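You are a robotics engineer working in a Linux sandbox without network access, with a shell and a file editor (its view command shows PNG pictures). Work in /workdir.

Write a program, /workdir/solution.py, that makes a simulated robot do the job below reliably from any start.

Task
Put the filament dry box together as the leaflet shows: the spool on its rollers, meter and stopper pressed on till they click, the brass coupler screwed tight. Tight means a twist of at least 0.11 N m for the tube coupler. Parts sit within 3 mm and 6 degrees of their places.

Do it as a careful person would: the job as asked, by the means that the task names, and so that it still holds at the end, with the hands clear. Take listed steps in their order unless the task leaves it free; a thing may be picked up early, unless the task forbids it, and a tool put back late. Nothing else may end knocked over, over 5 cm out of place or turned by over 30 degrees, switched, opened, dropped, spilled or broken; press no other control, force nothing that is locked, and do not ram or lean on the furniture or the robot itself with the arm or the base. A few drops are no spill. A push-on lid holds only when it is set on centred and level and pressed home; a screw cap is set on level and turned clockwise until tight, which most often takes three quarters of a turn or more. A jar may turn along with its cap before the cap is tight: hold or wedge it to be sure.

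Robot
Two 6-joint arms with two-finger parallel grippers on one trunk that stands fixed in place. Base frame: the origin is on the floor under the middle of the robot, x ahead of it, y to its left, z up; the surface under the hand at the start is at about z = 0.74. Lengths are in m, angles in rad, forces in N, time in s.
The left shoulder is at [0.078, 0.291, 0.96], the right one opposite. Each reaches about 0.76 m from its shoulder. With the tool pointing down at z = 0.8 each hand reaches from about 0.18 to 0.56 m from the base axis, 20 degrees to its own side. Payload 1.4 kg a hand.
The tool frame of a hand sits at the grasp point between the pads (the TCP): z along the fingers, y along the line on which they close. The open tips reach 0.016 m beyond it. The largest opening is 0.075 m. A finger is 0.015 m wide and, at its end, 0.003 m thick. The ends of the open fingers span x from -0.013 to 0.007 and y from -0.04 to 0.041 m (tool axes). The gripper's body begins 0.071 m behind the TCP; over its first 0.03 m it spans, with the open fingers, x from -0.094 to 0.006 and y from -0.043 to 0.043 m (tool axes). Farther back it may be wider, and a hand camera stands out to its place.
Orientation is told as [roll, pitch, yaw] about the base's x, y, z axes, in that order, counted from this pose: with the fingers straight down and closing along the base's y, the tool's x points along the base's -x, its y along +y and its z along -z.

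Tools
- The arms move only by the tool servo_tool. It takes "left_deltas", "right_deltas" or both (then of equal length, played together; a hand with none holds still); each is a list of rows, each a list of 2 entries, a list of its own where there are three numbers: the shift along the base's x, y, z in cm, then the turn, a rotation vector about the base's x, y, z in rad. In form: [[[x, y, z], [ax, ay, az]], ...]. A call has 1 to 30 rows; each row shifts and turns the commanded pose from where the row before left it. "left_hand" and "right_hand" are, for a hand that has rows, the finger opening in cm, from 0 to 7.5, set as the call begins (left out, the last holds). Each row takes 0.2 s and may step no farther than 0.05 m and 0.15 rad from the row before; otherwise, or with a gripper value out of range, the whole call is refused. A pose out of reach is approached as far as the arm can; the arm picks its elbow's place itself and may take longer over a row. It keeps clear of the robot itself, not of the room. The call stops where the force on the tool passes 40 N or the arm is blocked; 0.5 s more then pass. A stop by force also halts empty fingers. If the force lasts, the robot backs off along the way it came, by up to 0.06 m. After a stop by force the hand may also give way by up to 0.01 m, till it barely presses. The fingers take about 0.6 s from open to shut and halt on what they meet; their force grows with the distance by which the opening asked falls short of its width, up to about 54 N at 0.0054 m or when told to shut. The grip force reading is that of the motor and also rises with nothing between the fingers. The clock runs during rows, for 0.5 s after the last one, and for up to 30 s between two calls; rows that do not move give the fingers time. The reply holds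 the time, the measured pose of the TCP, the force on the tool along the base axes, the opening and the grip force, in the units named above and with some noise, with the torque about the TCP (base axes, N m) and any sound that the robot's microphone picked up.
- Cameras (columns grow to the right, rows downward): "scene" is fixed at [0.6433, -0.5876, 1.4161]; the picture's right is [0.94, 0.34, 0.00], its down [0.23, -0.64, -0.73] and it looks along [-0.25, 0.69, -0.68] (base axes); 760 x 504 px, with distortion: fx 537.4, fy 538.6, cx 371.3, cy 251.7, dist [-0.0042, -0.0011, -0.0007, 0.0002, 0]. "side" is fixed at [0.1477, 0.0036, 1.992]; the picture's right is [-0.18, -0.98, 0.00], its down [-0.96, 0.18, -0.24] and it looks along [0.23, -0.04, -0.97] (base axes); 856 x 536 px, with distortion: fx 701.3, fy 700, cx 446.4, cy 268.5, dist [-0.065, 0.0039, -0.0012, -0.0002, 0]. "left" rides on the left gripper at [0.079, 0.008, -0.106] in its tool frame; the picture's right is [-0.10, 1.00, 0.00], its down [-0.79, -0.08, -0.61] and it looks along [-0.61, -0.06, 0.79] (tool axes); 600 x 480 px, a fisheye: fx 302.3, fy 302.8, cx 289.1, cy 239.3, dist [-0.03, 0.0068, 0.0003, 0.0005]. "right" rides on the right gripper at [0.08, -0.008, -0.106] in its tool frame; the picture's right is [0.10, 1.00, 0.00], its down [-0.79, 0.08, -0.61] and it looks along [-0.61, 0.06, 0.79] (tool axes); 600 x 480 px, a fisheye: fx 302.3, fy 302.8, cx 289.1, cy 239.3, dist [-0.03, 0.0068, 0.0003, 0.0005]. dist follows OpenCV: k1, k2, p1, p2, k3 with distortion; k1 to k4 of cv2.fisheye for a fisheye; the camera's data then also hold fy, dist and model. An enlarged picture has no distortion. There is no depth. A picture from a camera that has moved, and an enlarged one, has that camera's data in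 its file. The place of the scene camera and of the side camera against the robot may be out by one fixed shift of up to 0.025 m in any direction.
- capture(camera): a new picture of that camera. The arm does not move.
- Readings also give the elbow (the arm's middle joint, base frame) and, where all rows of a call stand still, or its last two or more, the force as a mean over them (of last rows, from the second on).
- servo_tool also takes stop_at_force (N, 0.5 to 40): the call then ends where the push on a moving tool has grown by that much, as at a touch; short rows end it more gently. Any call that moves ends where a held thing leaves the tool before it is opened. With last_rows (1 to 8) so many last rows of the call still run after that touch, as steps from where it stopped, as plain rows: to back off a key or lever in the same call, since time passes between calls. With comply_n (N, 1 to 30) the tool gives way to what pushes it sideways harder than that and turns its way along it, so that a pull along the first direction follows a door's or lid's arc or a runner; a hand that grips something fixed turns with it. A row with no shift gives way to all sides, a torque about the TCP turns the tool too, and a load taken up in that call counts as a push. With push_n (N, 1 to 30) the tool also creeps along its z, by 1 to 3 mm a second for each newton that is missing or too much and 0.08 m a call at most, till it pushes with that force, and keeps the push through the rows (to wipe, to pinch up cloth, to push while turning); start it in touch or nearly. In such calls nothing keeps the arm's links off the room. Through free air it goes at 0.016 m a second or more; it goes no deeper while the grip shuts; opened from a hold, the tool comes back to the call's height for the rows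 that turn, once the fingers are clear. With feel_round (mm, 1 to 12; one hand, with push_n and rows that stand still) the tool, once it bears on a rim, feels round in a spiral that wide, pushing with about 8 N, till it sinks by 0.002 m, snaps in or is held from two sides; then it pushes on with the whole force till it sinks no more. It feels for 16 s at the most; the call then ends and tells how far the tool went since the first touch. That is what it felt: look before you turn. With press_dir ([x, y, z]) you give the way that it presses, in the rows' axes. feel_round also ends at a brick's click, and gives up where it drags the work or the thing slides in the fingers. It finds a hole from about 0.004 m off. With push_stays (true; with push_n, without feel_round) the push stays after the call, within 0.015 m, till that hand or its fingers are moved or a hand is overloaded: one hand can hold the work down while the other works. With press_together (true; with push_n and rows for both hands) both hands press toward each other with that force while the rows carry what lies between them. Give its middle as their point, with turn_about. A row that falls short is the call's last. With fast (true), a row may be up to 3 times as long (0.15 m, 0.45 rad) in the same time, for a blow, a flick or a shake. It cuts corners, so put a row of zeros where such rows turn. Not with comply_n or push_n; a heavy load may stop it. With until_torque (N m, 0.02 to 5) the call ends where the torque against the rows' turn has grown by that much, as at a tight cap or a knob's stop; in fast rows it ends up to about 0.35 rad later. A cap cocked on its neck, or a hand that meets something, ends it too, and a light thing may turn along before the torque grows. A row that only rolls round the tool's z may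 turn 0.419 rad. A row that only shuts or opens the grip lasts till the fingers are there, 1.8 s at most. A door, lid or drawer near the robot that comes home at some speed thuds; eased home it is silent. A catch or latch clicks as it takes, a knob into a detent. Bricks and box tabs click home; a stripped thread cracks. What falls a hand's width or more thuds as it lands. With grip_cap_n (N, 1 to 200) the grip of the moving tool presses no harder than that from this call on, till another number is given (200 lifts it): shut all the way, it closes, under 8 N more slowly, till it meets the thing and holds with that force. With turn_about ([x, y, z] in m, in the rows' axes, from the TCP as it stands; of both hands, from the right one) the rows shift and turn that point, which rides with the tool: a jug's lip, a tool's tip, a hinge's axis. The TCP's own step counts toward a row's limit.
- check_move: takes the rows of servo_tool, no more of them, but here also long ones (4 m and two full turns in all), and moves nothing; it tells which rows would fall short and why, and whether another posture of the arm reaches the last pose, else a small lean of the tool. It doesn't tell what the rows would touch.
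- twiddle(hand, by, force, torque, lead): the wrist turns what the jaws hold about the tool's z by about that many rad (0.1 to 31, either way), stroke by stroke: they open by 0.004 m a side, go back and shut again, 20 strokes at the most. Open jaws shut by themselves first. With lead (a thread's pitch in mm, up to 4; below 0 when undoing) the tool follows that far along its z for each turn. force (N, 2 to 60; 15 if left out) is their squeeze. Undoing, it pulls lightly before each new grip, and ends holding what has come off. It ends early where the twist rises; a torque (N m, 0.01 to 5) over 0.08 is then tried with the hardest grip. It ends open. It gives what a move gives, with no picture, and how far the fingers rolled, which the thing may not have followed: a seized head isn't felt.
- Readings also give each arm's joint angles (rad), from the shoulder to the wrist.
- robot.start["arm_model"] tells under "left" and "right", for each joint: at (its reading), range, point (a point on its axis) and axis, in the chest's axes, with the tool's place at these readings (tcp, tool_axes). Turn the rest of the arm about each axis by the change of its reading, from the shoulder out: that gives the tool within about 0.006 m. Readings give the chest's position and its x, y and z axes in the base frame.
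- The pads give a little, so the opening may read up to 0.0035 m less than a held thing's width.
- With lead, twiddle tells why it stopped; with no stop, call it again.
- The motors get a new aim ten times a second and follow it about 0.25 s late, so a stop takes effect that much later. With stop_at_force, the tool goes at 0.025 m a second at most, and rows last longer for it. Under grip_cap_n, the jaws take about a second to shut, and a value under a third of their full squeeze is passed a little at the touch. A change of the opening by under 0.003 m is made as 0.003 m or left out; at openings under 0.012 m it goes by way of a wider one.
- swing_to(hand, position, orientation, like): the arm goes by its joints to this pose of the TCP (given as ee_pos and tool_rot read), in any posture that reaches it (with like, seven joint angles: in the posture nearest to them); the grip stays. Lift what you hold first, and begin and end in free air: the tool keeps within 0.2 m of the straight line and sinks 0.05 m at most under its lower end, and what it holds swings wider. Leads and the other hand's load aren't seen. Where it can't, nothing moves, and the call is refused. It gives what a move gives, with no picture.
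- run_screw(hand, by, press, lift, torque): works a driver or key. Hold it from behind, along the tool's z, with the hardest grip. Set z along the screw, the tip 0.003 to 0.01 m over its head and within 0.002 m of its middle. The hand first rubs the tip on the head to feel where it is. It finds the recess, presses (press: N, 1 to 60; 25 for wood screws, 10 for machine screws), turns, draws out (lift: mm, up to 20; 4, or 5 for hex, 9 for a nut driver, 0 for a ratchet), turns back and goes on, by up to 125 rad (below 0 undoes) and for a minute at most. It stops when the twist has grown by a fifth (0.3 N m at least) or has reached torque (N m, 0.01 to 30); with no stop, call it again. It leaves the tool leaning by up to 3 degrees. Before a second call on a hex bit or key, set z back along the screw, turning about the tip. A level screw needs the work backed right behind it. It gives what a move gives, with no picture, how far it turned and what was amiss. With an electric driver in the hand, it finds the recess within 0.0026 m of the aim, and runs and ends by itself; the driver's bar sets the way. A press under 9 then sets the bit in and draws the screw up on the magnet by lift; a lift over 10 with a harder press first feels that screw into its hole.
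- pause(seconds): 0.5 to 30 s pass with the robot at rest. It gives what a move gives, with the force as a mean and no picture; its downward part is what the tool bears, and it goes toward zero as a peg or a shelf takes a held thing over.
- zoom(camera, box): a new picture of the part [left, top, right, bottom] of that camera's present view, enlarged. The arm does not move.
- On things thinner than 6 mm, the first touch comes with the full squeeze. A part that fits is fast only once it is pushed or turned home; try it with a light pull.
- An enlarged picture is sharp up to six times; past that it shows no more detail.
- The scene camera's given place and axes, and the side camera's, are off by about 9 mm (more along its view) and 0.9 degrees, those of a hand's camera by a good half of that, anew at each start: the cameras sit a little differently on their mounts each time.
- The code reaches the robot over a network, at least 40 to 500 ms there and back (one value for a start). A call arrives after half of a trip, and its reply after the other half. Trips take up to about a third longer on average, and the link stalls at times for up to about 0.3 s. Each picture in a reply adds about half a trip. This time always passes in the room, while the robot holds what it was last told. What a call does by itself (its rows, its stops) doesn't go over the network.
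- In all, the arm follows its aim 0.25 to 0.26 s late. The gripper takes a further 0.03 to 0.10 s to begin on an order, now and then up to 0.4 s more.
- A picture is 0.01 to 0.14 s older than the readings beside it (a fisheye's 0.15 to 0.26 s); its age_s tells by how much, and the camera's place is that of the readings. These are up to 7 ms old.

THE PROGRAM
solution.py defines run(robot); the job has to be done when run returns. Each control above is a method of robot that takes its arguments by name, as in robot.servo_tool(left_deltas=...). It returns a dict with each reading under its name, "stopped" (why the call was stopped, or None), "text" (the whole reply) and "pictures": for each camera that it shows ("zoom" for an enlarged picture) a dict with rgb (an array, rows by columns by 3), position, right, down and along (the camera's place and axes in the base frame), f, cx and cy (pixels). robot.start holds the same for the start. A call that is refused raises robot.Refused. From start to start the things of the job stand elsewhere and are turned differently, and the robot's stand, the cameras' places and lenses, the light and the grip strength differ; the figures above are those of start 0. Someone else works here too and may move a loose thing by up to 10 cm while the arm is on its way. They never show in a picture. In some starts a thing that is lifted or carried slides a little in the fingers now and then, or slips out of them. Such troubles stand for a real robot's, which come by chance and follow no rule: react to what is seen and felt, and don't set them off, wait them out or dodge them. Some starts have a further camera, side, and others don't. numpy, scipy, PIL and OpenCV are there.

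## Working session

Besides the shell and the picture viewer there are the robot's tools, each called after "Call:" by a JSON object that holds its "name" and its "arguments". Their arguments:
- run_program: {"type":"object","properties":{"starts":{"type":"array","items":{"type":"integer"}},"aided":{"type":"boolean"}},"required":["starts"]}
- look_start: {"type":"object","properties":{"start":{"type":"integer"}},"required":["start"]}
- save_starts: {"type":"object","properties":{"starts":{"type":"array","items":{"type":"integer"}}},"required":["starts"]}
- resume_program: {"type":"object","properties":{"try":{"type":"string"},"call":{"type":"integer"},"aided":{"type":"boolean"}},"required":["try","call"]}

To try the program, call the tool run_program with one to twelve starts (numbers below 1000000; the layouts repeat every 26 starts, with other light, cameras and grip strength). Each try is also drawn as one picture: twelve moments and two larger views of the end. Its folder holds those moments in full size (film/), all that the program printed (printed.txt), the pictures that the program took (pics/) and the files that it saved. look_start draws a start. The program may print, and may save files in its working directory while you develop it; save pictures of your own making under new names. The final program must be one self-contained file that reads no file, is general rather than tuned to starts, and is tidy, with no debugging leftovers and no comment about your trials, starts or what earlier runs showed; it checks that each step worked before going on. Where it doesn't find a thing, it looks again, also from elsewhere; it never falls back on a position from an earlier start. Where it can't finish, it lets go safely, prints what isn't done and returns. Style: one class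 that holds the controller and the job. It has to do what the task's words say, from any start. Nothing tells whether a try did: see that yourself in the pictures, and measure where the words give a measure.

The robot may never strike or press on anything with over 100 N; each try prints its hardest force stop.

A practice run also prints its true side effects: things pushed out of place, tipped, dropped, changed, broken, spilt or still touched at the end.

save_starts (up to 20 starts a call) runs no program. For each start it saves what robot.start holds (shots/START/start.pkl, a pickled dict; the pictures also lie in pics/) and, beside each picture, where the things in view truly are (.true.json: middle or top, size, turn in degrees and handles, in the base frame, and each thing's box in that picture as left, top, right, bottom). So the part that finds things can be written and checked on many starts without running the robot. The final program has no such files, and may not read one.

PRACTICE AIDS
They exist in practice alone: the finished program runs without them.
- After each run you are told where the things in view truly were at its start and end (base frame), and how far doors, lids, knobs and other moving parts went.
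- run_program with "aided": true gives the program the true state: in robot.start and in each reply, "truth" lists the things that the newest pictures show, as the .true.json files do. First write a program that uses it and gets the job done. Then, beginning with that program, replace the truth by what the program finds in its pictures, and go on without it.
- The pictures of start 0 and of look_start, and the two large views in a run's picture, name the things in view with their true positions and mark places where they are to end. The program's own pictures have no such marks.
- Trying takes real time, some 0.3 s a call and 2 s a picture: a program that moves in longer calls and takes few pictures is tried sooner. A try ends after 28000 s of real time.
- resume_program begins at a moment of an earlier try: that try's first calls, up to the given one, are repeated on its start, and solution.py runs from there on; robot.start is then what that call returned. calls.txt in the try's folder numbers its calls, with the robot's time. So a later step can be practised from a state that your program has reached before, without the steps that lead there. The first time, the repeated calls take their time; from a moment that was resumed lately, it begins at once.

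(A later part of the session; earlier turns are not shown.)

```bash
cd /workdir; cat src/g_control.py
```

```text
# ---------------------------------------------------------------- the robot and its job

OPEN = 0.075
STRIDE = np.array([0.07, 0.07, 0.08, 0.1, 0.1, 0.13])      # joint travel in one row
PADDING = 0.015                                            # clearance kept on the way
STANDOFF = 0.045                                           # from here the fingers come straight in on a part
LIFT = 0.03                                                # a part is raised this far before it is carried off
SPARE = 0.02                                               # the fingers open this much wider than a part
STROKE = 22                                                # steps of ten degrees in a full stroke of the wrist
ATTEMPTS = 10                                              # for each part
DETOUR = 2.0                                               # cost of putting a part down on its way
LIKELY = 0.55                                              # least score of a thing that is searched for
SURE, CLEAR = 0.22, 0.45                                   # shares of edges found: the least that counts, a good one
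GLIMPSE = 0.1                                              # a view with less of a thing's edges can't tell that it is gone
HOVER = 0.003                                              # a part is last lined up this far over the rim of its seat
HANDY = list(itertools.product([0.36], (-0.15, 0, 0.15)))                      # near these places parts are put aside
ALL_OVER = list(itertools.product((0.28, 0.42), np.arange(-0.4, 0.3, 0.1)))    # and near these if that is of no use


class Trouble(Exception):
    """A step that can't be done as things stand."""


class Bump(Trouble):
    """A touch where none was expected."""


class NoWay(Trouble):
    """A place that an arm can't get to."""


def new_thing(name, frame):
    """carrier: the thing in whose seat it sits; fast: whether it is snapped or screwed home; turned: how far, so far."""
    return Record(name=name, kind=KINDS[name.split()[0]], pose=frame, carrier=None, fast=False, turned=0.0)


def is_home(thing):
    return thing.carrier is not None and (thing.fast or thing.kind.name not in FASTENED)


def unseat(thing):
    thing.carrier, thing.fast, thing.turned = None, False, 0.0


def top_of(thing):
    return carry(thing.pose, Z * thing.kind.shape.high[2])


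def cheapest(plans):
    return min(plans, key=lambda plan: plan.cost, default=Record(cost=np.inf))


def rides_on(thing, carrier):
    return thing.carrier is not None and (thing.carrier is carrier or rides_on(thing.carrier, carrier))


class DryBoxJob:
    def __init__(self, robot):
        self.robot = robot
        self.random = np.random.default_rng(0)
        self.heard = ""
        self.arms = [self.new_arm(name, side) for name, side in (("left", 1), ("right", -1))]
        self.things, self.lost, self.board = {}, [], None
        self.unseen = UNSEEN
        self.sightings, self.views = [], []
        self.read(robot.start)

    # ------------------------------------------------------------ moving

    def new_arm(self, name, side):
        start = self.robot.start
        points, picture = start["arm_model"][name]["point"], start["pictures"][name]
        foot = shift(np.add(start["chest position"], [*points[0][:2], points[1][2]]))
        tool = self.reported_tool(start, name)
        mount = inverse(tool) @ lens_pose(picture)
        return Record(name=name, side=side, foot=foot, errors=np.zeros(len(ERROR_SPREAD)), held=None,
                      command=solve_joints(inverse(foot) @ tool), play=FRICTION_LAG.copy(),
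                      sense=np.zeros(6), load=0.0, engaged=False,
                      lens={key: picture[key] for key in ("f", "fy", "cx", "cy", "dist", "model")},
                      size=np.array(picture["rgb"].shape[1::-1]), reported_mount=mount, mount=mount, tones=[])

    @staticmethod
    def reported_tool(reply, name):
        rotation = Rotation.from_euler("xyz", reply[name + "_tool_rot"]).as_matrix() @ np.diag([-1, 1, -1])
        return pose(rotation, reply[name + "_ee_pos"])

    def read(self, reply):
        self.reply = reply
        self.heard += reply.get("text", "")
        for arm in self.arms:
            arm.reading = solve_joints(inverse(arm.foot) @ self.reported_tool(reply, arm.name))
            arm.joints = arm.reading - BACKLASH * np.tanh((arm.command - arm.reading) / 0.003)
            if arm.held is not None:
                arm.held.pose = true_tool(arm) @ arm.grasp
            arm.opening = reply[arm.name + "_opening"]
            arm.force = np.array(reply.get(arm.name + "_mean force", reply[arm.name + "_ft_force"]))
            arm.torque = np.array(reply[arm.name + "_wrist_torque"])

    def send(self, arm, commands, **options):
        """Play joint commands as rows of the servo; returns whether a stop that the options ask for ended them."""
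        rows, last = [], link_frames(arm.command)[-1]
        for command, tool in zip(commands, link_frames(np.array(commands))[-1]):
            step, last = between(last, tool), tool
            parts = int(max(length(step[:3]) / 0.048, length(step[3:]) / 0.145)) + 1
            rows += [(command, [list(step[:3] * 100 / parts), list(step[3:] / parts)])] * parts
        for k in range(0, len(rows), 30):
            try:
                reply = self.robot.servo_tool(**{arm.name + "_deltas": [row for _, row in rows[k:k + 30]]}, **options)
            except self.robot.Refused as refusal:
                raise NoWay(f"a move of the {arm.name} arm was refused ({refusal})") from refusal
            arm.command = rows[k:k + 30][-1][0]
            self.read(reply)
            stopped = reply["stopped"] or ("out of reach" if "out of reach" in reply["text"] else "")
            if stopped:
                self.regain(arm)
            if arm.held is not None and arm.opening < arm.width - 4 * MM:
                thing, arm.held, arm.load = arm.held, None, 0.0
                raise self.missing(thing, "slipped out of the fingers")
            if "torque" in stopped and "until_torque" in options:
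                return True
            if stopped:
                arm.engaged = True
                raise Bump(f"the {arm.name} arm was stopped ({stopped})")
        return False

    def missing(self, thing, how="is not where it was"):
        """Note that a thing has to be looked for; returns the trouble to raise."""
        self.lost.append(thing)
        return Trouble(f"the {thing.name} {how}")

    def regain(self, arm):
        """After a stop the servo's aim is unknown: set it anew to where the arm stands."""
        arm.command, arm.sense = arm.reading, np.zeros(6)
        try:
            self.read(self.robot.swing_to(hand=arm.name, position=self.reply[arm.name + "_ee_pos"],
                                          orientation=self.reply[arm.name + "_tool_rot"],
                                          like=self.reply[arm.name + "_joint angles"]))
        except self.robot.Refused:
            pass

    @staticmethod
    def give(arm, joints, point, force):
        """How far the joints' aim has to lead them for the tool to exert a force at a point of its frame."""
        return tool_slopes(arm, joints, carry(true_tool(arm, joints), point))[:3].T @ force / STIFFNESS

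    def slack(self, arm, joints):
        """The lead of the joints' aim at which they bear the load and their friction is idle."""
        if arm.held is None:
            return np.zeros(6)
        return self.give(arm, joints, carry(arm.grasp, arm.held.kind.shape.centre), Z * arm.load)

    def drive(self, arm, path, fine=False, free=True, **options):
        """Take the links along a path of joint angles, leading each joint by its friction lag.

        On a fine move a joint that keeps its direction keeps its lag. In free air the lag that is left at the end
        refines what is known of the friction.
        """
        path = np.array(path)
        moving = np.abs(path - arm.joints).max(0) > (1e-4 if fine else 0.002)
        commands, before, lag, earlier = [arm.command], arm.joints, arm.command - arm.joints, arm.sense
        for joints in path:
            arm.sense = np.where(moving & (np.abs(joints - before) > 1e-5), np.sign(joints - before), arm.sense)
            lead = np.where(fine & (arm.sense == earlier), lag, self.slack(arm, joints) + arm.sense * arm.play)
            commands.append(np.where(moving, joints + lead, commands[-1]))
            before = joints
        stopped = self.send(arm, commands[1:] + commands[-1:] * 2, **options)
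        astray = between(true_tool(arm), true_tool(arm, before))
        if free and (length(astray[:3]) > 0.016 or length(astray[3:]) > 0.09):
            self.regain(arm)
            arm.engaged = True
            raise Bump(f"the {arm.name} hand met something")
        if free and not fine:
            arm.play = arm.play + 0.2 * np.clip(before - arm.joints, -0.01, 0.01) * moving * arm.sense
        return stopped

    def glide(self, arm, goal, pace=0.012, **options):
        """Take the tool to a pose along a straight line, by so many metres a row."""
        start = true_tool(arm)
        step = between(start, goal)
        count = int(max(length(step[:3]), length(step[3:]) * 0.2) / pace) + 1
        path = joints_for(arm, np.array([nudged(start, step * k / count) for k in range(count + 1)]))
        if joint_room(path[1:]).min() < np.clip(joint_room(path[0]), -0.02, 0.005):
            raise NoWay(f"the {arm.name} arm doesn't reach there")
        self.drive(arm, path[1:] - path[0] + arm.joints, **options)

    def settle(self, arm, goal, point=PAD, within=(0.7 * MM, 2 * MM, 0.03), tries=6, fall=Z):
        """Bring a point of the tool to its place at a goal, within a level, a vertical and an angular tolerance.

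        The level error is what would be left at the goal's height, going there along fall. Every joint that moves
        adds scatter, the more if it turns back, so only those move that are worth it. Returns whether any did.
        """
        weigh = np.eye(6)
        weigh[:2, 2] = -fall[:2] / fall[2]
        weigh /= np.repeat(within, [2, 1, 3])[:, None]
        for done in range(tries):
            tool = true_tool(arm)
            error = weigh @ np.r_[carry(goal, point) - carry(tool, point), between(tool, goal)[3:]]
            slopes = weigh @ tool_slopes(arm, arm.joints, carry(tool, point))
            options = []
            for chosen in itertools.product((0, 1), repeat=6):
                used = slopes * chosen
                step = np.linalg.solve(used.T @ used + np.eye(6) * 400, used.T @ error)
                scatter = np.where(step * arm.sense > 0, 0.0012, 0.0028) * length(used.T)
                options.append((length(np.r_[error - used @ step, scatter]), step))
            step = min(options, key=lambda option: option[0])[1]
            if length(error) < 1 or not step.any():
                return done > 0
            self.drive(arm, [arm.joints + step], fine=True)
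        return True

    def relax(self, arm):
        """Take the strain out of an arm that touches something."""
        arm.sense = np.zeros(6)
        self.send(arm, [arm.joints + self.slack(arm, arm.joints)] * 2)

    def grip(self, arm, opening, **options):
        self.send(arm, [arm.command], **{arm.name + "_hand": min(opening, OPEN) * 100}, **options)

    def obstacles(self, *excepted):
        solids = FURNITURE + self.unseen + (placed(self.board.kind.solids, self.board.pose) if self.board else [])
        sought = self.lost[:1] if self.unseen else []
        for thing in self.things.values():
            if all(thing is not other for other in [*excepted, *sought, *(arm.held for arm in self.arms)]):
                solids = solids + placed(thing.kind.solids, thing.pose)
        return solids

    def balls_of(self, arm, opening=None):
        """The hand and what it holds, as balls in the tool frame."""
        balls = hand_balls(arm.opening if opening is None else opening)
        if arm.held is None:
            return balls
        load = arm.held.kind.balls
        return np.r_[balls, np.c_[carry(arm.grasp, load[:, :3]), load[:, 3]]]

    def route(self, arm, goal, balls):
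        """Joint waypoints of a short clear way to a goal."""
        if joint_room(goal) < 0:
            raise NoWay(f"the {arm.name} arm doesn't reach there")
        solids, start = self.obstacles(), arm.joints
        ends = arm_clearance(arm, np.array([start, goal]), balls, solids)

        def clear(origins, targets):
            path = origins[:, None] + (targets - origins)[:, None] * np.linspace(0, 1, 15)[1:, None]
            gone = [np.abs(path - end).max(-1) for end in (start, goal)]
            needed = np.minimum(PADDING, np.minimum(ends[0] + 0.06 * gone[0], ends[1] + 0.06 * gone[1]) - MM)
            return (arm_clearance(arm, path.reshape(-1, 6), balls, solids).reshape(needed.shape) >= needed).all(1)

        def passable(way):
            marks = np.concatenate([way[:1]] + [strides(a, b, 0.5) for a, b in zip(way, way[1:])])
            return clear(marks[:-1], marks[1:]).all()

        if passable([start, goal]):
            return [goal]
        raised = [self.raised_from(arm, end, balls, solids, clear) for end in (start, goal)]
        ways = [[start, a, goal] for a in np.concatenate(raised)] + [[start, a, b, goal] for a in raised[0] for b in raised[1]]
        ways.sort(key=lambda way: (np.abs(np.diff(way, axis=0)) / STRIDE).max(1).sum() + len(way))
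        for way in ways[:40] + ways[40::len(ways) // 120 + 1]:
            if passable(way):
                return way[1:]
        raise NoWay(f"no clear way for the {arm.name} arm")

    def raised_from(self, arm, end, balls, solids, clear):
        """Postures above a posture that can be reached from it in one clear move."""
        tool = true_tool(arm, end)
        heights = self.random.uniform(0.01, max(0.05, 1.12 - tool[2, 3]), 300)
        steps = self.random.normal(size=(300, 6)) * heights[:, None] * [0.35, 0.35, 0, 1, 1, 1] + heights[:, None] * np.r_[Z, 0, 0, 0]
        joints = joints_for(arm, np.array([nudged(tool, step) for step in steps]))
        joints = joints[joint_room(joints) > 0.06][:80]
        joints = joints[arm_clearance(arm, joints, balls, solids) > PADDING][:30]
        return joints[clear(np.tile(end, (len(joints), 1)), joints)] if len(joints) else joints

    def travel(self, arm, goal, opening=None):
        """Go to a posture by a clear way, easing in and out of each leg."""
        way = [arm.joints] + self.route(arm, goal, self.balls_of(arm, max(arm.opening, opening or 0)))
        path = []
        for start, end in zip(way, way[1:]):
            count = int(1.3 * (np.abs(end - start) / STRIDE).max()) + 2
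            shares = np.arange(1, count + 1) / count
            path += list(start + (end - start) * (shares - 0.6 * np.sin(2 * np.pi * shares) / (2 * np.pi))[:, None])
        self.drive(arm, path, **({} if opening is None else {arm.name + "_hand": opening * 100}))

    def park(self, arm):
        tool = standing([0.25, 0.5 * arm.side, 0.985], arm.side * 45 * DEG) @ spin(Y * np.pi)
        goal = joints_for(arm, tool)
        if np.abs(goal - arm.joints).max() > 0.15:
            self.travel(arm, goal)

    def choose(self, arm):
        """Make room for one arm to work."""
        self.park(self.arms[arm is self.arms[0]])

    # ------------------------------------------------------------ looking

    def picture(self, arm, box=None):
        """A view from a hand's camera, whole or enlarged."""
        reply = self.robot.capture(camera=arm.name) if box is None else self.robot.zoom(camera=arm.name, box=box)
        picture = reply["pictures"][arm.name if box is None else "zoom"]
        tone = wood_tone(picture["rgb"]) if box is None or not arm.tones else None
        if tone is not None and self.board is None:
            arm.tones.append(tone)
        lens = arm.lens if box is None else {key: picture[key] for key in ("f", "cx", "cy")}
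        return self.posed(Record(rgb=picture["rgb"], lens=lens, arm=arm, joints=arm.joints, opening=arm.opening))

    @staticmethod
    def posed(view):
        """The view with its camera's pose and colour balance as they are known by now."""
        tool = true_tool(view.arm, view.joints)
        view.pose, view.cache = tool @ view.arm.mount, {}
        view.blockers = [(fingers_shape(round(view.opening, 3)), tool), (PALM, tool)]
        view.tone = np.median(view.arm.tones or [np.full(3, 5.1)], 0).astype(np.float32)
        return view

    def look_at(self, arm, point, radius):
        """An enlarged view of the ball around a point."""
        local = carry(inverse(true_tool(arm) @ arm.mount), point)
        half = np.clip(arm.lens["f"] * np.arcsin(min(1, radius / length(local))), 50, 200)
        middle = np.clip(project(arm.lens, local), half, arm.size - half)
        return self.picture(arm, [int(value) for value in np.r_[middle - half, middle + half]])

    def sight_fingers(self, arm, views):
        """Find how the camera really sits on the hand from pictures of the open fingers."""
        for view in views:
            view.pose, view.blockers = arm.reported_mount, [(PALM, np.eye(4))]
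        found = fit(fingers_shape(OPEN), np.eye(4), views, [0.006] * 6, (14, 10, 6, 4, 2, 1, 0.7))
        arm.mount = inverse(found.pose) @ arm.reported_mount
        return found.support
```

```bash
cd /workdir; cat src/i_hands.py
```

```text
    # ------------------------------------------------------------ choosing a grasp

    def effort(self, arm, tools, openings, solids, rise, margin=0.06):
        """Cost of each tool pose for coming in along the fingers and for lifting from there; inf where it can't be."""
        stops = [tools, tools @ shift(-Z * 0.02), tools @ shift(-Z * STANDOFF), shift(Z * rise / 2) @ tools, shift(Z * rise) @ tools]
        joints = joints_for(arm, np.array(stops))
        rooms, gap = joint_room(joints), np.full(len(tools), -1.0)
        for opening in np.unique(openings):
            chosen = (rooms.min(0) > margin) & (openings == opening) & (tools[:, 2, 2] < 0.1)
            if chosen.any():
                gaps = arm_clearance(arm, joints[:, chosen].reshape(-1, 6), hand_balls(opening), solids)
                gap[chosen] = gaps.reshape(len(stops), -1).min(0)
        cost = np.full(len(tools), np.inf)
        good = gap > (margin - 0.06) / 15
        blind = ~in_sight((stops[2][good] @ arm.mount)[:, :3, 3], tools[good, :3, 3] + Z * 0.015, solids)
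        cost[good] = (np.arccos(np.clip(-tools[good, 2, 2], -1, 1)) ** 2 + 2 * tools[good, 2, 1] ** 2 + 0.8 * blind
                      + 4 * np.maximum(0.25 - rooms[0, good], 0) + 5 * np.maximum(0.16 - rooms.min(0)[good], 0)
                      + 120 * np.maximum(0.006 - gap[good], 0) + np.maximum(1.2 - joints[0, good, 2], 0))
        return cost

    def best_turns(self, arm, thing, frames, grips, stage, solids, margin=0.06):
        """For each grip, the least cost of having a part so in one of some frames, and the pose that has it.

        stage is "take", "seat" or "screw". Screwing costs less where the hand can turn on for long.
        """
        poses = np.concatenate([frame @ thing.kind.turns for frame in frames])
        tools = poses[None] @ grips.tools[:, None]
        openings = np.minimum(grips.widths + SPARE / (2 if stage == "seat" else 1), OPEN)
        rise = {"seat": thing.kind.looks[0], "screw": 0.005}.get(stage, max(LIFT, self.depth_in_seat(thing, frames[0])))
        costs = self.effort(arm, tools.reshape(-1, 4, 4), np.repeat(openings, len(poses)), solids, rise, margin)
        costs = costs.reshape(tools.shape[:2])
        if stage == "screw":
            steps = np.cumprod([np.isfinite(np.roll(costs, k, 1)) for k in range(1, STROKE + 1)], 0).sum(0)
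            costs = np.where(steps > 1, costs + STROKE / np.maximum(steps, 1), np.inf)
        return costs.min(1), poses[costs.argmin(1)]

    def depth_in_seat(self, thing, frame):
        """How far a part in some pose has to go up to be clear of its seat."""
        offsets = [(frame - seat)[:3, 3] for seat in self.free_seats(thing)[1]]
        return max([0] + [thing.kind.looks[0] - offset[2] for offset in offsets if length(offset[:2]) < 0.04 and offset[2] > -0.03])

    def access(self, thing, frames, stage):
        """For each arm and each grip of a part, the cost of having it so in one of some frames, and the best pose."""
        both = [self.best_turns(arm, thing, frames, thing.kind.grips, stage, self.obstacles(thing)) for arm in self.arms]
        return Record(costs=np.array([costs for costs, _ in both]) + thing.kind.grips.costs / 2, poses=[poses for _, poses in both])

    def grounded(self, thing):
        """A thing's pose, raised if it seems to reach into what it lies on."""
        corners = carry(thing.pose, thing.kind.shape.corners)
        return shift(Z * np.clip(np.max(np.where(self.on_board(corners), BOARD, TABLE) - corners[:, 2]), 0, 0.008)) @ thing.pose

    def on_board(self, points, border=0.002):
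        return (np.abs(carry(inverse(self.board.pose), points)[..., :2]) < self.board.kind.solids[0].half[:2] - border).all(-1)

    def joined(self, thing, taking, setting, carrier):
        """The cheapest way to take a part and to set it down with one grip."""
        costs = taking.costs + setting.costs
        arm, k = np.unravel_index(costs.argmin(), costs.shape)
        return Record(thing=thing, arm=self.arms[arm], cost=costs[arm, k], width=thing.kind.grips.widths[k], carrier=carrier,
                      grip=inverse(self.grounded(thing)) @ taking.poses[arm][k] @ thing.kind.grips.tools[k],
                      seat=inverse(carrier.pose) @ setting.poses[arm][k])

    def places_aside(self, thing, *avoided, targets=HANDY):
        """Poses in which a part can stand on bare places of the board, near some targets but away from some things."""
        spots = carry(self.board.pose, block(np.arange(-0.27, 0.28, 0.015), np.arange(-0.135, 0.14, 0.015), (0.006,)))
        solids = self.obstacles(thing)[len(FURNITURE) + len(self.unseen) + 1:]
        apart = np.min([length(spots - other.pose[:3, 3]) for other in (self.things["base"], *avoided)], 0)
        places, nearly_upright = [], thing.pose[2, 2] > np.cos(18 * DEG)
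        as_it_lies = yawed(45, 360, pose(thing.pose[:3, :3])) if nearly_upright and targets is ALL_OVER else []
        for rest in thing.kind.stands + as_it_lies:
            rest = shift(-Z * carry(rest, thing.kind.shape.corners)[:, 2].min()) @ rest
            centres, radii = carry(rest, thing.kind.balls[:, :3]), thing.kind.balls[:, 3]
            outline, low = spots[:, None] + centres * [1, 1, 0] + Z * 0.008, centres[:, 2] - radii < 0.01
            room = np.min([(distance_to(solid, outline) - radii).min(1) for solid in solids], 0)
            usable = (room > 0.015) & self.on_board(outline[:, low], radii[low, None] + 0.004).all(1)
            for target in targets:
                merit = np.minimum(room, 0.06) + 0.5 * np.minimum(apart, 0.17) - 0.1 * len(targets) * length(spots[:, :2] - target)
                place = shift(spots[np.where(usable, merit, -9).argmax()]) @ rest
                if usable.any() and not any(np.allclose(place, other, atol=0.04) for other in places):
                    places.append(place)
        return places

    def own_move(self, thing, targets=HANDY):
        """The cheapest way to start a part toward its seat: straight there, or to a place where it can be grasped anew."""
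        carrier, seats = self.free_seats(thing)
        taking, seating = self.access(thing, [self.grounded(thing)], "take"), self.access(thing, seats, "seat")
        plans = [self.joined(thing, taking, seating, carrier)]
        if plans[0].cost > 1.5 * DETOUR and np.isfinite(taking.costs.min() + seating.costs.min()):
            stages = [self.access(thing, [place], "take") for place in self.places_aside(thing, targets=targets)
                      if length(between(place, thing.pose) * np.repeat([1, 0.1], 3)) > 0.03]
            onward = [(stage.costs + seating.costs).min() + DETOUR for stage in stages]
            for stage, cost in zip(stages, onward):
                plans.append(self.joined(thing, taking, stage, self.board))
                plans[-1].cost += min(cost, *((stage.costs + other.costs).min() + DETOUR + rest for other, rest in zip(stages, onward)))
        return cheapest(plans)

    @contextlib.contextmanager
    def supposing(self, poses):
        """Plan as if some things had other poses, given by their names."""
        real = {name: self.things[name].pose for name in poses}
        for name in poses:
            self.things[name].pose = poses[name]
        try:
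            yield
        finally:
            for name in poses:
                self.things[name].pose = real[name]

    def cost_if(self, thing, poses):
        with self.supposing(poses):
            return self.own_move(thing).cost

    def making_way(self, other, thing, poses):
        """The move of a loose part to the place where it best lets a part be fitted, with some poses supposed by then."""
        taking = self.access(other, [self.grounded(other)], "take")
        places = self.places_aside(other, thing, other) if np.isfinite(taking.costs.min()) else []
        plans = sorted((self.joined(other, taking, self.access(other, [place], "take"), self.board) for place in places),
                       key=lambda plan: plan.cost)[:8]
        for plan in plans:
            if np.isfinite(plan.cost):
                plan.cost += self.cost_if(thing, {**poses, other.name: self.board.pose @ plan.seat})
        return cheapest(plans)

    def clearing(self, thing):
        """A move that takes one of one or two loose parts out of the way of another."""
        ends = [frame[:2, 3] for frame in (thing.pose, *self.free_seats(thing)[1])]
        near = [other for other in self.things.values() if other is not thing and other.kind.name in SEATS and other.carrier is None
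                and length(ends - other.pose[:2, 3]).min() < 0.15 + other.kind.size / 2]
        for count in (1, 2):
            plans = []
            for group in itertools.combinations(near, count):
                gone = {other.name: shift(-Z) @ other.pose for other in group}
                if np.isfinite(self.cost_if(thing, gone)):
                    plans += [self.making_way(other, thing, gone) for other in group]
            if np.isfinite(cheapest(plans).cost):
                break
        return cheapest(plans)

    def fetching(self):
        """A move that takes a small part out from behind the base, if the finished box would be badly in its way."""
        finished = {name: self.free_seats(self.things[name])[1][0] for name in PARTS if name not in FASTENED}
        for thing in (self.things[name] for name in FASTENED):
            later = min(self.cost_if(thing, {**finished, "hood": seat}) for seat in self.free_seats(self.things["hood"])[1])
            if later > DETOUR:
                plan = self.making_way(thing, thing, finished)
                if plan.cost + DETOUR / 2 < later:
                    return plan
        return cheapest([])

    def plan(self, thing):
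        """The next move that brings a part nearer to being home."""
        if thing.carrier:
            gripping = self.access(thing, [thing.pose], "screw")
            ways = [lambda: self.joined(thing, gripping, gripping, thing.carrier)]
        else:
            ways = [self.fetching] * (thing.name not in FASTENED)
            ways += [lambda: self.own_move(thing), lambda: self.clearing(thing), lambda: self.own_move(thing, ALL_OVER)]
        for way in ways:
            plan = way()
            if np.isfinite(plan.cost):
                return plan
        raise self.missing(thing, "can't be grasped as it seems to lie")

    # ------------------------------------------------------------ taking and setting down

    def grasp(self, plan):
        """Shut the fingers on a part as planned."""
        arm, thing = plan.arm, plan.thing
        self.choose(arm)
        self.travel(arm, joints_for(arm, self.grounded(thing) @ plan.grip @ shift(-Z * STANDOFF)), min(plan.width + SPARE, OPEN))
        if not self.refit(thing, self.close_up(arm, thing, 0.02), (0.004, 0.08)):
            raise self.missing(thing)
        arm.engaged = True
        self.glide(arm, thing.pose @ plan.grip @ shift(-Z * 0.022))
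        self.settle(arm, thing.pose @ plan.grip @ shift(-Z * 0.022), within=(2 * MM, 4 * MM, 0.04), tries=3)
        self.glide(arm, thing.pose @ plan.grip, 0.006, fine=True)
        self.refit(thing, self.close_up(arm, thing), (0.0015, 0.03))
        self.settle(arm, thing.pose @ plan.grip, within=(1.8 * MM, 1.5 * MM, 0.05), tries=3)
        self.clasp(arm, thing, plan.width, plan.grip)

    def lift(self, arm):
        depth = self.depth_in_seat(arm.held, arm.held.pose)
        self.back_off(arm, Z * (depth if depth > 0.005 else LIFT))
        arm.engaged = False
        self.check_hold(arm)

    def clasp(self, arm, thing, width, grip):
        """Shut the fingers on a part: the pads centre it and turn it square to their faces."""
        self.grip(arm, 0, grip_cap_n=thing.kind.squeeze)
        if abs(arm.opening - width + MM) > 4 * MM:
            raise self.missing(thing, "was missed by the fingers")
        seen, planned = inverse(true_tool(arm)) @ thing.pose, inverse(grip)
        square = pose(swing(seen[:3, :3] @ planned[1, :3], Y)) @ shift(-PAD) @ seen
        arm.held, arm.width, arm.load = thing, arm.opening, thing.kind.weight
        arm.grasp = shift(PAD + Y * (planned[1, 3] - square[1, 3])) @ square

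    def check_hold(self, arm):
        """See how the part sits in the fingers now: it can slide between the pads and swivel on them."""
        thing = arm.held
        view = self.close_up(arm, thing)
        tool = true_tool(arm, view.joints)
        lever = np.eye(6)
        lever[:3, 3:] = np.cross(np.eye(3), arm.grasp[:3, 3] - PAD).T
        motions = (np.kron(np.eye(2), tool[:3, :3]) @ lever)[:, [0, 2, 1, 3, 4, 5]]
        found = self.best_fit(thing, view, tool @ arm.grasp, motions * [0.002, 0.002, 0.0005, 0.02, 0.1, 0.03],
                              motions * [0.003, 0.003, 0.0005, 0.02, 0.2, 0.03])
        if found.support >= SURE:
            arm.grasp, thing.pose = inverse(tool) @ found.pose, found.pose

    def pose_for(self, arm, frames, stage):
        """Of some frames and their like, the one that the held part can best be brought to."""
        held = Record(tools=inverse(arm.grasp)[None], widths=np.array([arm.width]))
        costs, poses = self.best_turns(arm, arm.held, frames, held, stage, self.obstacles(), 0.012)
        if not np.isfinite(costs[0]):
            raise NoWay(f"the {arm.held.name} can't be set down from this grasp")
        return poses[0]

    @staticmethod
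    def over(arm, frame, height):
        """The tool's pose that holds its part at a height over a frame."""
        return shift(Z * height) @ frame @ inverse(arm.grasp)

    def compare(self, arm, carrier, seat):
        """Look at the held part and at its seat."""
        self.check_hold(arm)
        view = self.look_at(arm, (carrier.pose @ seat)[:3, 3], 0.05 + arm.held.kind.size / 3)
        if not self.track(carrier, view) and not arm.engaged:
            raise self.missing(carrier)

    @staticmethod
    def foot_of(arm):
        """The middle of the held part's lowest level, in the tool frame."""
        thing = arm.held
        middle = carry(thing.pose, thing.kind.shape.centre)
        return carry(inverse(true_tool(arm)), np.r_[middle[:2], carry(thing.pose, thing.kind.shape.corners)[:, 2].min()])

    def height_over(self, arm, frame):
        return arm.held.pose[2, 3] - frame[2, 3]

    def dip(self, arm, carrier, seat):
        """Line the held part up just over its seat's rim till the pictures show it so, and take it just under the rim.

        That last move is made by the shoulder alone, which keeps it on course.
        """
        rim = arm.held.kind.rim
        for tolerance in np.array([0.7, 0.9, 0.9, 1.1, 1.3, 1.5]) * MM:
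            self.compare(arm, carrier, seat)
            foot = self.foot_of(arm)
            fall = tool_slopes(arm, arm.joints, carry(true_tool(arm), foot))[:3, 1]
            hover = shift(fall / fall[2] * HOVER) @ self.over(arm, carrier.pose @ seat, rim)
            if not self.settle(arm, hover, foot, (tolerance, 2.5 * MM, 0.04), 5, fall):
                break
        step = (rim - 0.003 - self.height_over(arm, carrier.pose @ seat)) / fall[2]
        self.drive(arm, arm.joints + np.outer([0.5, 1], np.eye(6)[1] * step), fine=True, free=False)

    def lower(self, arm, frame, beyond=0.004):
        """Let the held part down toward a frame in short steps, till it is there or bears on something."""
        withheld = 0
        while withheld < np.clip(self.height_over(arm, frame), 0.003, 0.006):
            before = self.height_over(arm, frame)
            step = min(0.006, before + beyond)
            if step < 0.003:
                break
            self.glide(arm, self.over(arm, frame, before - step), 0.0031, fine=True, free=False)
            withheld = max(0, withheld + 0.8 * step - before + self.height_over(arm, frame))

    def bear_down(self, arm):
        """Press straight down with the fingertips, harder and harder, till something snaps in."""
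        start, lead = true_tool(arm), np.zeros(6)
        for force in PRESSING:
            if "snap" in self.heard:
                break
            sunk = (carry(true_tool(arm), TIPS) - carry(start, TIPS)) * Z
            joints = joints_for(arm, shift(sunk) @ start)
            lead = lead + 0.5 * (joints - arm.joints)
            goal = joints + lead + self.give(arm, joints, TIPS, -Z * force)
            with contextlib.suppress(Bump):
                self.send(arm, [*strides(arm.command, goal, 0.002 * force), goal, goal])

    def release(self, arm, spare=SPARE / 2):
        """Let go without a jolt, and draw the hand back."""
        arm.load = 0.0
        self.relax(arm)
        arm.held, arm.engaged = None, False
        self.grip(arm, arm.opening + spare)
        self.back_off(arm, -true_tool(arm)[:3, 2] * STANDOFF)

    def back_off(self, arm, step):
        """Shift the tool by as much of a step as the arm can."""
        for share in (1, 0.75, 0.5, 0.25):
            with contextlib.suppress(NoWay):
                return self.glide(arm, shift(step * share) @ true_tool(arm), 0.006)

    def put_aside(self, arm, places):
        """Stand the held part on one of some places."""
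        thing, place = arm.held, self.pose_for(arm, places, "take")
        self.travel(arm, joints_for(arm, self.over(arm, place, LIFT)))
        self.check_hold(arm)
        self.glide(arm, self.over(arm, place, 0.008), 0.006)
        self.lower(arm, place, 0.01)
        self.release(arm, SPARE)
        if not self.refit(thing, self.close_up(arm, thing, 0.03), (0.004, 0.08)):
            raise self.missing(thing, "did not stay where it was put")
```

```bash
cd /workdir; cat src/j_job.py
```

```text
    # ------------------------------------------------------------ the job

    def free_seats(self, thing):
        """The part's carrier, and the poses of those seats on it that no other part has taken."""
        name, seats = SEATS[thing.kind.name]
        carrier = self.things[name]
        taken = [other.pose[:3, 3] for other in self.things.values() if other.kind is thing.kind and other.carrier and other is not thing]
        return carrier, [seat for seat in carrier.pose @ seats if all(length(seat[:3, 3] - place) > 0.02 for place in taken)]

    def misfit(self, thing):
        """How far a part is from the nearest of its free seats: aside, up or down, and turned."""
        poses = np.concatenate([seat @ thing.kind.turns for seat in self.free_seats(thing)[1]])
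        centre = thing.kind.shape.centre
        offsets = carry_each(poses, centre[None])[:, 0] - carry(thing.pose, centre)
        angles = length(turn_of(poses @ inverse(thing.pose)))
        if len(thing.kind.turns) >= len(ROUND):
            angles = np.arccos(np.clip(poses[:, :3, 2] @ thing.pose[:3, 2], -1, 1))
        misfits = np.c_[length(offsets[:, :2]), np.abs(offsets[:, 2]), angles]
        return misfits[(misfits / thing.kind.leeway).max(1).argmin()]

    def is_seated(self, thing):
        """Whether a part seems to be in a seat; one that was so before is given more leeway."""
        return (self.misfit(thing) < thing.kind.leeway * (2 if thing.carrier else 1)).all()

    def judge(self, arm, thing):
        """From a picture of a part and its carrier together: "seated", "amiss" or "unseen"."""
        carrier, view = self.free_seats(thing)[0], self.close_up(arm, thing, 0.045)
        self.track(carrier, view)
        if not self.refit(thing, view):
            return "unseen"
        if not self.is_seated(thing):
            return "amiss"
        thing.carrier = carrier
        return "seated"

    def inspect(self, parts):
        """Judge some parts from above, from a second place those that don't seem seated, and note what is to be done.

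        A part that is fast can't have shifted on its carrier: there it is the carrier that is looked for anew.
        """
        carrier, verdicts = self.free_seats(parts[-1])[0], {}
        model = carrier.kind.shape
        outline = carry(carrier.pose, block(*np.c_[model.low, model.high][:2], (model.high[2],)))
        for arm in sorted(self.arms, key=lambda arm: -arm.side * carrier.pose[1, 3]):
            tops = [[*thing.pose[:2, 3], carry(thing.pose, thing.kind.shape.corners)[:, 2].max() + 0.005] for thing in parts]
            with contextlib.suppress(NoWay):
                self.choose(arm)
                self.vantage(arm, np.r_[tops, outline], np.ones(len(parts) + len(outline)), (0.2, 0.33))
                if self.track(carrier, self.close_up(arm, carrier)):
                    verdicts.update({thing.name: self.judge(arm, thing) for thing in parts})
            parts = [thing for thing in parts if verdicts.get(thing.name) != "seated"]
            if not parts:
                return
        for thing in parts:
            if verdicts.get(thing.name) == "unseen":
                self.lost.append(thing)
            elif not verdicts or thing.fast or thing.turned > 0.3:
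                self.lost.append(carrier)
            else:
                unseat(thing)

    def leave(self, arm, thing):
        """Take the hand off a part in its seat, and see how it lies."""
        self.release(arm)
        if self.judge(arm, thing) != "seated":
            self.inspect([thing])

    def insert(self, arm, carrier, seat):
        """Put the held part into its seat."""
        thing, kind = arm.held, arm.held.kind
        seat = inverse(carrier.pose) @ self.pose_for(arm, [carrier.pose @ seat], "seat")
        self.travel(arm, joints_for(arm, self.over(arm, carrier.pose @ seat, kind.looks[0])))
        for height in kind.looks[1:]:
            self.compare(arm, carrier, seat)
            arm.engaged = True
            self.glide(arm, self.over(arm, carrier.pose @ seat, height), 0.007)
        for _ in range(4):
            self.dip(arm, carrier, seat)
            self.lower(arm, carrier.pose @ seat)
            self.compare(arm, carrier, seat)
            if self.entered(thing):
                return
            self.glide(arm, self.over(arm, carrier.pose @ seat, kind.looks[-1] + 0.003), 0.006)
        raise self.missing(carrier, f"doesn't take the {thing.name}")

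    def entered(self, thing):
        """Whether a held part is so far in its seat that it can't miss it."""
        return (self.misfit(thing) < np.maximum(thing.kind.leeway, [5 * MM, min(0.6 * thing.kind.rim, 6.5 * MM), 10 * DEG])).all()

    def best_poke(self, thing):
        """The arm and the pose of the shut hand, from a part's top, in which pressing on it bends the arm least."""
        tools, options = shift(top_of(thing)) @ POKES, []
        for arm in self.arms:
            costs = self.effort(arm, tools, np.zeros(len(tools)), self.obstacles(thing), 0.005)
            for k in np.flatnonzero(np.isfinite(costs)):
                joints = joints_for(arm, tools[k])
                aim = joints + self.give(arm, joints, TIPS, -Z * PRESSING[-1])
                cost = costs[k] + 40 * length(between(tools[k], true_tool(arm, aim))[:3]) + 20 * max(0, 0.05 - joint_room(aim))
                options.append(Record(arm=arm, poke=POKES[k], cost=cost))
        if not options:
            raise NoWay(f"no hand gets at the {thing.name} to press it")
        return cheapest(options)

    def press(self, thing):
        """Press a seated part home with the shut fingertips."""
        best = self.best_poke(thing)
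        arm = best.arm
        self.choose(arm)
        self.travel(arm, joints_for(arm, shift(top_of(thing)) @ best.poke @ shift(-Z * STANDOFF)), 0)
        if self.judge(arm, thing) != "seated":
            return self.inspect([thing])
        arm.engaged, touch = True, shift(top_of(thing)) @ best.poke
        self.glide(arm, shift(Z * 0.007) @ touch, 0.008)
        self.settle(arm, shift(Z * 0.006) @ touch, TIPS, (1.2 * MM, 2.5 * MM, 0.05), 4)
        self.glide(arm, shift(-Z * 0.002) @ touch, 0.003, fine=True, free=False)
        self.bear_down(arm)
        thing.fast = "snap" in self.heard
        self.leave(arm, thing)

    def stroke(self, arm, pace):
        """Joint angles that turn the held coupler on clockwise for one call, as far as there is room."""
        axis = shift(arm.held.pose[:3, 3])
        path = joints_for(arm, axis @ spins(Z, -np.arange(pace.rows + 1) * pace.step) @ inverse(axis) @ true_tool(arm))
        free = joint_room(path) > 0.02
        free[free] = arm_clearance(arm, path[free], hand_balls(arm.width + SPARE / 2), self.obstacles()) > -0.003
        return path[1:1 + np.append(free[1:], False).argmin()] - path[0] + arm.joints

    def screw(self, arm):
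        """Turn the held coupler as far as the wrist goes, bearing on it lightly; returns whether it is tight.

        It is so when, after a first resistance, it has withstood the full twist three times running.
        """
        thing, arm.load, stops = arm.held, -BEARING, 0
        self.grip(arm, 0, grip_cap_n=HARD)
        while stops < 4:
            pace, before = SLOW if stops else BRISK, true_tool(arm)
            path = self.stroke(arm, pace)
            if len(path) < 2:
                return False
            resisted = self.drive(arm, path, free=False, until_torque=pace.torque)
            if abs(arm.torque[2]) > STUCK:
                resisted = True
                self.regain(arm)
            turned = -between(before, true_tool(arm))[5]
            if not resisted and turned < 0.25 * len(path) * pace.step:
                return False
            thing.turned += turned / (2 * np.pi)
            stops = stops + 1 if resisted else 0
        return True

    def advance(self, thing):
        """Make the next move toward a part's being home."""
        if thing.carrier and thing.name in PRESSED:
            return self.press(thing)
        plan, self.heard = self.plan(thing), ""
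        arm = plan.arm
        self.grasp(plan)
        if plan.carrier is self.board:
            self.lift(arm)
            return self.put_aside(arm, [self.board.pose @ plan.seat])
        if thing.carrier is None:
            self.lift(arm)
            self.insert(arm, plan.carrier, plan.seat)
        if thing.name == "coupler":
            thing.carrier = plan.carrier
            thing.fast = self.screw(arm)
        self.leave(arm, thing)

    def free_hands(self):
        """Let go of a part that is in its seat, and put any other aside."""
        for arm in self.arms:
            if arm.held is None:
                if arm.engaged:
                    self.release(arm)
            elif arm.held.carrier or self.entered(arm.held):
                self.leave(arm, arm.held)
            else:
                if arm.engaged:
                    self.lift(arm)
                self.put_aside(arm, self.places_aside(arm.held))

    def clear_up(self):
        """Get the hands free and find what is lost."""
        self.free_hands()
        for name in dict.fromkeys(thing.name for thing in self.lost):
            thing = self.things[name]
            self.find(thing)
            self.lost = [other for other in self.lost if other is not thing]
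            if name in PARTS and (self.misfit(thing)[:2] < 0.015).all():
                self.inspect([thing])
            else:
                unseat(thing)

    def install(self, thing):
        """Work on a part till it is home; a stroke that gets the coupler on doesn't count as an attempt."""
        attempts = 0
        while self.lost or not is_home(thing):
            if attempts == ATTEMPTS or thing.turned > MOST_TURNS:
                raise Trouble(f"the {thing.name} could not be fitted")
            turned = thing.turned
            try:
                self.clear_up()
                if not self.lost and not is_home(thing):
                    self.advance(thing)
            except Trouble as trouble:
                print(f"Trying again: {trouble}.")
            attempts += thing.turned < turned + 0.04

    def assemble(self):
        """Take the leaflet's steps in their order, checking the parts of each before they are covered."""
        for names in STEPS:
            parts = [self.things[name] for name in names]
            for _ in range(3):
                for thing in parts:
                    self.install(thing)
                self.inspect(parts)
                if not self.lost and all(map(is_home, parts)):
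                    break
            if not all(map(is_home, parts)):
                raise Trouble("a part doesn't stay in its seat")

    def withdraw(self):
        """Leave nothing in the hands, and take them clear."""
        with contextlib.suppress(Trouble):
            self.free_hands()
        for arm in self.arms:
            with contextlib.suppress(Trouble):
                if arm.held is not None:
                    self.lower(arm, shift(Z * (TABLE - arm.held.pose[2, 3])) @ arm.held.pose)
                    self.release(arm)
            with contextlib.suppress(Trouble):
                self.park(arm)

    def run(self):
        try:
            if not (self.survey() or self.survey()):
                raise Trouble("the base and its board were not found")
            self.assemble()
        except Trouble as trouble:
            print(f"Giving up: {trouble}.")
        self.withdraw()
        undone = [name for name in PARTS if name not in self.things or not is_home(self.things[name])]
        print("Not done: " + ", ".join(undone) + "." if undone else "The dry box is put together.")


def run(robot):
    DryBoxJob(robot).run()
```

```bash
cd /workdir; cat src/h_survey.py
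```

```text
    def others(self, thing):
        """The shapes and poses of all things but one."""
        return [(other.kind.shape, other.pose) for other in self.things.values() if other is not thing]

    def move(self, thing, motion):
        """Note that a thing has moved, and so the parts that sit on it."""
        for each in self.things.values():
            if each is thing or rides_on(each, thing):
                each.pose = nudged(np.eye(4), between(np.eye(4), motion @ each.pose))

    def shift_to(self, thing, frame):
        """Note a new pose of a thing. A seated hood takes the base along."""
        if thing.name == "hood" and thing.carrier:
            self.move(thing.carrier, footprint(frame) @ inverse(footprint(thing.pose)))
        self.move(thing, frame @ inverse(thing.pose))

    def close_up(self, arm, thing, margin=0.012):
        model = thing.kind.shape
        return self.look_at(arm, carry(thing.pose, model.centre), 0.42 * length(model.high - model.low) + margin)

    def best_fit(self, thing, view, start, likely, possible):
        """Fit a thing's shape to a view; where it fits poorly, poses round about are tried as well.

        likely and possible are the errors of the pose to start from, each as six columns of small motions.
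        """
        attempt = functools.partial(fit, thing.kind.shape, views=[view], count=int(400 + 5000 * thing.kind.size), others=self.others(thing))
        found = attempt(start, spread=likely @ likely.T, reaches=(6, 4, 2, 1, 0.7, 0.5))
        for bearing in np.arange(8) * 135 * DEG:
            if found.support < CLEAR and found.seen > GLIMPSE:
                step = possible @ np.r_[1.6 * np.cos(bearing), 1.6 * np.sin(bearing), self.random.normal(size=4) * [0.4, 1, 1, 1]]
                other = attempt(nudged(start, step), spread=possible @ possible.T, reaches=(9, 6, 4, 2, 1, 0.7))
                if other.support > 1.25 * found.support + 0.03 and other.seen > GLIMPSE:
                    found = other
        return found

    def refit(self, thing, view, spread=(0.003, 0.04), least=SURE):
        """Refine a thing's pose from one view; returns False if the view shows that it is not there."""
        wide = (0.005, min(0.1, 0.006 / thing.kind.size))
        found = self.best_fit(thing, view, thing.pose, np.diag(np.repeat(spread, 3)), np.diag(np.repeat(wide, 3)))
        if found.support >= least:
            self.shift_to(thing, found.pose)
        return found.support >= least or found.seen <= GLIMPSE

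    def track(self, carrier, view):
        """Refit a thing that should have stayed in its place and may be largely hidden."""
        return self.refit(carrier, view, (0.002, 0.01), 0.7 * SURE)

    # ------------------------------------------------------------ finding things

    def viewpoints(self, arm, points, distances, count=2500):
        """Random free postures in which the hand's camera looks down at one of the points, with the camera's poses."""
        draw = self.random.uniform
        targets = points[self.random.integers(len(points), size=count)]
        bearing = np.arctan2(targets[:, 1] - arm.foot[1, 3], targets[:, 0] - arm.foot[0, 3])
        tools = (spins(Z, bearing) @ spins(Y, draw(-0.8, 0.3, count)) @ spins(X, draw(-0.4, 0.4, count))
                 @ spins(Z, draw(-1.9, 1.9, count)) @ spin(Y * np.pi))
        rays = sight_lines(arm.lens, draw((0.3, 0.15), (0.7, 0.4), (count, 2)) * arm.size) * draw(*distances, (count, 1))
        tools[:, :3, 3] = targets - (tools[:, :3, :3] @ carry(arm.mount, rays)[..., None])[..., 0]
        joints = joints_for(arm, tools)
        good = (joint_room(joints) > 0.07) & (tools[:, 2, 3] > 0.83)
        good[good] = arm_clearance(arm, joints[good], self.balls_of(arm, OPEN), self.obstacles()) > PADDING
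        return joints[good], tools[good] @ arm.mount

    def sight_quality(self, arm, cameras, points):
        """For each camera pose, how well it shows each point: 0 if hidden, 1 from straight above at 0.3 m."""
        pixels = np.clip(project(arm.lens, carry_each(np.linalg.inv(cameras), points)), 0, arm.size - 1).astype(int)
        solids = [solid for solid in self.obstacles() if all(solid is not space for space in self.unseen)]
        offsets = cameras[:, None, :3, 3] - points
        steep = unit(offsets)[..., 2]
        return (arm.sight[pixels[..., 1], pixels[..., 0]] * in_sight(cameras[:, None, :3, 3], points, solids)
                * (steep > 0.6) * steep * 0.3 / length(offsets))

    def vantage(self, arm, spots, wanted, distances, bonus=None):
        """Go where the hand's camera best shows the wanted spots; returns how much each is wanted after that."""
        joints, cameras = self.viewpoints(arm, spots[wanted > 0.3 * np.median(wanted)], distances)
        quality = self.sight_quality(arm, cameras, spots)
        gain = quality @ wanted
        gain = gain / max(gain.max(initial=0), 1e-9) - 0.1 * np.abs(joints - arm.joints).max(1)
        for best in np.argsort(-gain - (bonus(joints, cameras) if bonus else 0))[:5]:
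            with contextlib.suppress(NoWay):
                self.travel(arm, joints[best], OPEN)
                return wanted * (1 - 0.6 * np.minimum(quality[best], 1))
        raise NoWay(f"no place for the {arm.name} hand to look from")

    def survey(self):
        """Look over the table with both hands, learn the arms' errors from the base, and find the things.

        Returns whether the base and its board were found; parts that were not are noted as lost.
        """
        spots, wanted = spots_in(np.array([[0.19, -0.55], [0.7, 0.41]]), 0.05), 1.0
        for arm in self.arms[::-1]:
            self.choose(arm)
            arm.sight = cv2.erode(open_sight(self.picture(arm)), np.ones((25, 25)), borderValue=0)
            own_side, own_fingers = np.where(spots[:, 1] * arm.side > -0.17, 1, 0.05), []
            for step in range(12):
                known = [s.joints for s in self.sightings if s.arm is arm]
                if len(known) >= 6 and step >= 7:
                    break
                bonus = functools.partial(self.new_look_at_base, arm, known) if len(known) < 6 else None
                wanted = self.vantage(arm, spots, wanted * own_side, (0.33, 0.47), bonus) / own_side
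                if step < 2:
                    own_fingers.append(self.picture(arm, [190, 160, 390, 360]))
                    self.sight_fingers(arm, own_fingers)
                self.views.append(self.picture(arm))
                self.sight_base(self.views[-1])
            self.park(arm)
            self.views = [self.posed(view) for view in self.views]
            sure = self.identify("hood")
        doubtful = ["hood"] * (not sure) + [name for name in SEARCH_ORDER if not self.identify(name) and name in PARTS]
        if "base" not in self.things or "board" not in self.things:
            return False
        self.board, self.unseen = self.things.pop("board"), []
        self.lost = [self.things.setdefault(name, new_thing(name, shift(-Z) @ self.board.pose)) for name in doubtful]
        return True

    def new_look_at_base(self, arm, known, joints, cameras):
        """What it is worth to see the base from postures unlike the known ones."""
        base = self.things.get("base")
        outline = carry(base.pose if base else standing([0.46, -0.04, BOARD]), block((-0.1, 0.1), (-0.05, 0.05), (0.031,)))
        novelty = np.min([length((joints - q) * [2, 1, 1, 1, 2, 0.6]) for q in known] + [np.full(len(joints), 1.5)], 0)
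        return self.sight_quality(arm, cameras, outline).all(1) * (0.3 + 0.5 * novelty)

    def identify(self, name):
        """Take the best candidate in the survey's views for a thing; returns whether it is a good one."""
        kind = KINDS[name.split()[0]]
        self.things.pop(name, None)
        found = candidates(kind, self.views, WORK_AREA, [TABLE + 0.003 * (kind.size < LARGE)], self.things.values())
        if found:
            self.things[name] = new_thing(name, found[0].pose)
            self.orient(self.things[name], self.views)
        return bool(found) and found[0].score > 0.7 * LIKELY

    def orient(self, thing, views):
        """Tell which way round the meter lies: its display is blank in the lower left corner."""
        if thing.kind.name == "meter":
            corner, lighter = block(np.linspace(-11, -4, 8), np.linspace(-6, -2.5, 4), (8,)) * MM, 0
            for view in best_views(views, carry(thing.pose, thing.kind.core), self.others(thing), 3):
                pixels = project(view.lens, carry(inverse(view.pose) @ thing.pose, [corner, corner * [-1, -1, 1]]))
                blank, written = cv2.remap(blurred(view, 0.7), pixels.astype(np.float32), None, cv2.INTER_LINEAR).mean((1, 2))
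                lighter += blank - written
            thing.pose = thing.pose @ spin(Z * np.pi * (lighter < 0))

    def find(self, thing):
        """Look for a thing that isn't where it was: round that place first, then all over the table."""
        kind, place, views = thing.kind, thing.pose[:3, 3], []
        rest = [other for other in self.things.values() if other is not thing and not rides_on(other, thing)]
        for radius, count in ((0.14, 4), (0.24, 4), (1, 10)):
            area = np.clip([place[:2] - radius, place[:2] + radius], *WORK_AREA)
            spots = spots_in(area, min(radius / 4, 0.05))
            wanted = 1 / (0.5 + length(spots[:, :2] - place[:2]) / radius)
            self.unseen = [upright_box(*area.T / MM, (700, (BOARD + min(kind.size, 0.175)) / MM))]
            tops = [carry(other.pose, other.kind.shape.corners)[:, 2].max() for other in rest
                    if other.kind.name != "leaflet" and length(other.pose[:2, 3] - place[:2]) < radius + other.kind.size / 2]
            for arm in sorted(self.arms, key=lambda arm: -arm.side * place[1])[:1 if radius < 0.2 else 2]:
                self.choose(arm)
                for _ in range(count if radius < 0.2 else count // 2):
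                    wanted = self.vantage(arm, spots, wanted, (0.22, 0.33) if radius < 0.2 else (0.3, 0.45))
                    views.append(self.picture(arm))
            for top in (0, max(tops, default=0)):
                levels = np.arange(TABLE + 0.003, max(top + 0.005, BOARD), 2.5 * kind.voxel)
                found = candidates(kind, views, area, levels, rest)
                if found and found[0].score > (LIKELY if radius < 1 else 0.7 * LIKELY):
                    keeps_way = thing.name == "base" or thing.name == "hood" and thing.carrier is not None
                    turned_round = keeps_way and found[0].pose[:3, 0] @ thing.pose[:3, 0] < 0
                    self.shift_to(thing, found[0].pose @ spin(Z * np.pi * turned_round))
                    self.orient(thing, views)
                    self.unseen = []
                    return
        raise Trouble(f"the {thing.name} was not found")

    def sight_base(self, view):
        """Use a view of the base, where it shows well, to refine the calibration."""
        base, arm = self.things.get("base"), view.arm
        guesses = [base.pose] if base else []
        if not any(s.arm is arm for s in self.sightings):
            guesses += [g.pose for g in distinct(search(KINDS["base"], [view], WORK_AREA, [BOARD]), 0.04, 0.3)[:3]]
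        fits = [fit(SHAPES["base"], guess, [view], [0.03] * 3 + [0.1] * 3, (25, 15, 8, 4, 2, 1, 1)) for guess in guesses]
        found = max(fits, key=lambda f: f.support, default=None)
        if found is None or found.support < 0.42 or found.seen < 0.2:
            return found
        if base is None:
            base = self.things["base"] = new_thing("base", found.pose)
        if found.pose[:3, 0] @ base.pose[:3, 0] < 0:
            found.pose = found.pose @ spin(Z * np.pi)
        self.sightings.append(Record(arm=arm, joints=view.joints, from_tool=arm.mount @ inverse(view.pose) @ found.pose))
        errors, base.pose = calibrate(self.arms, self.sightings, base.pose)
        for each, values in zip(self.arms, errors):
            each.errors = values
        return found
```

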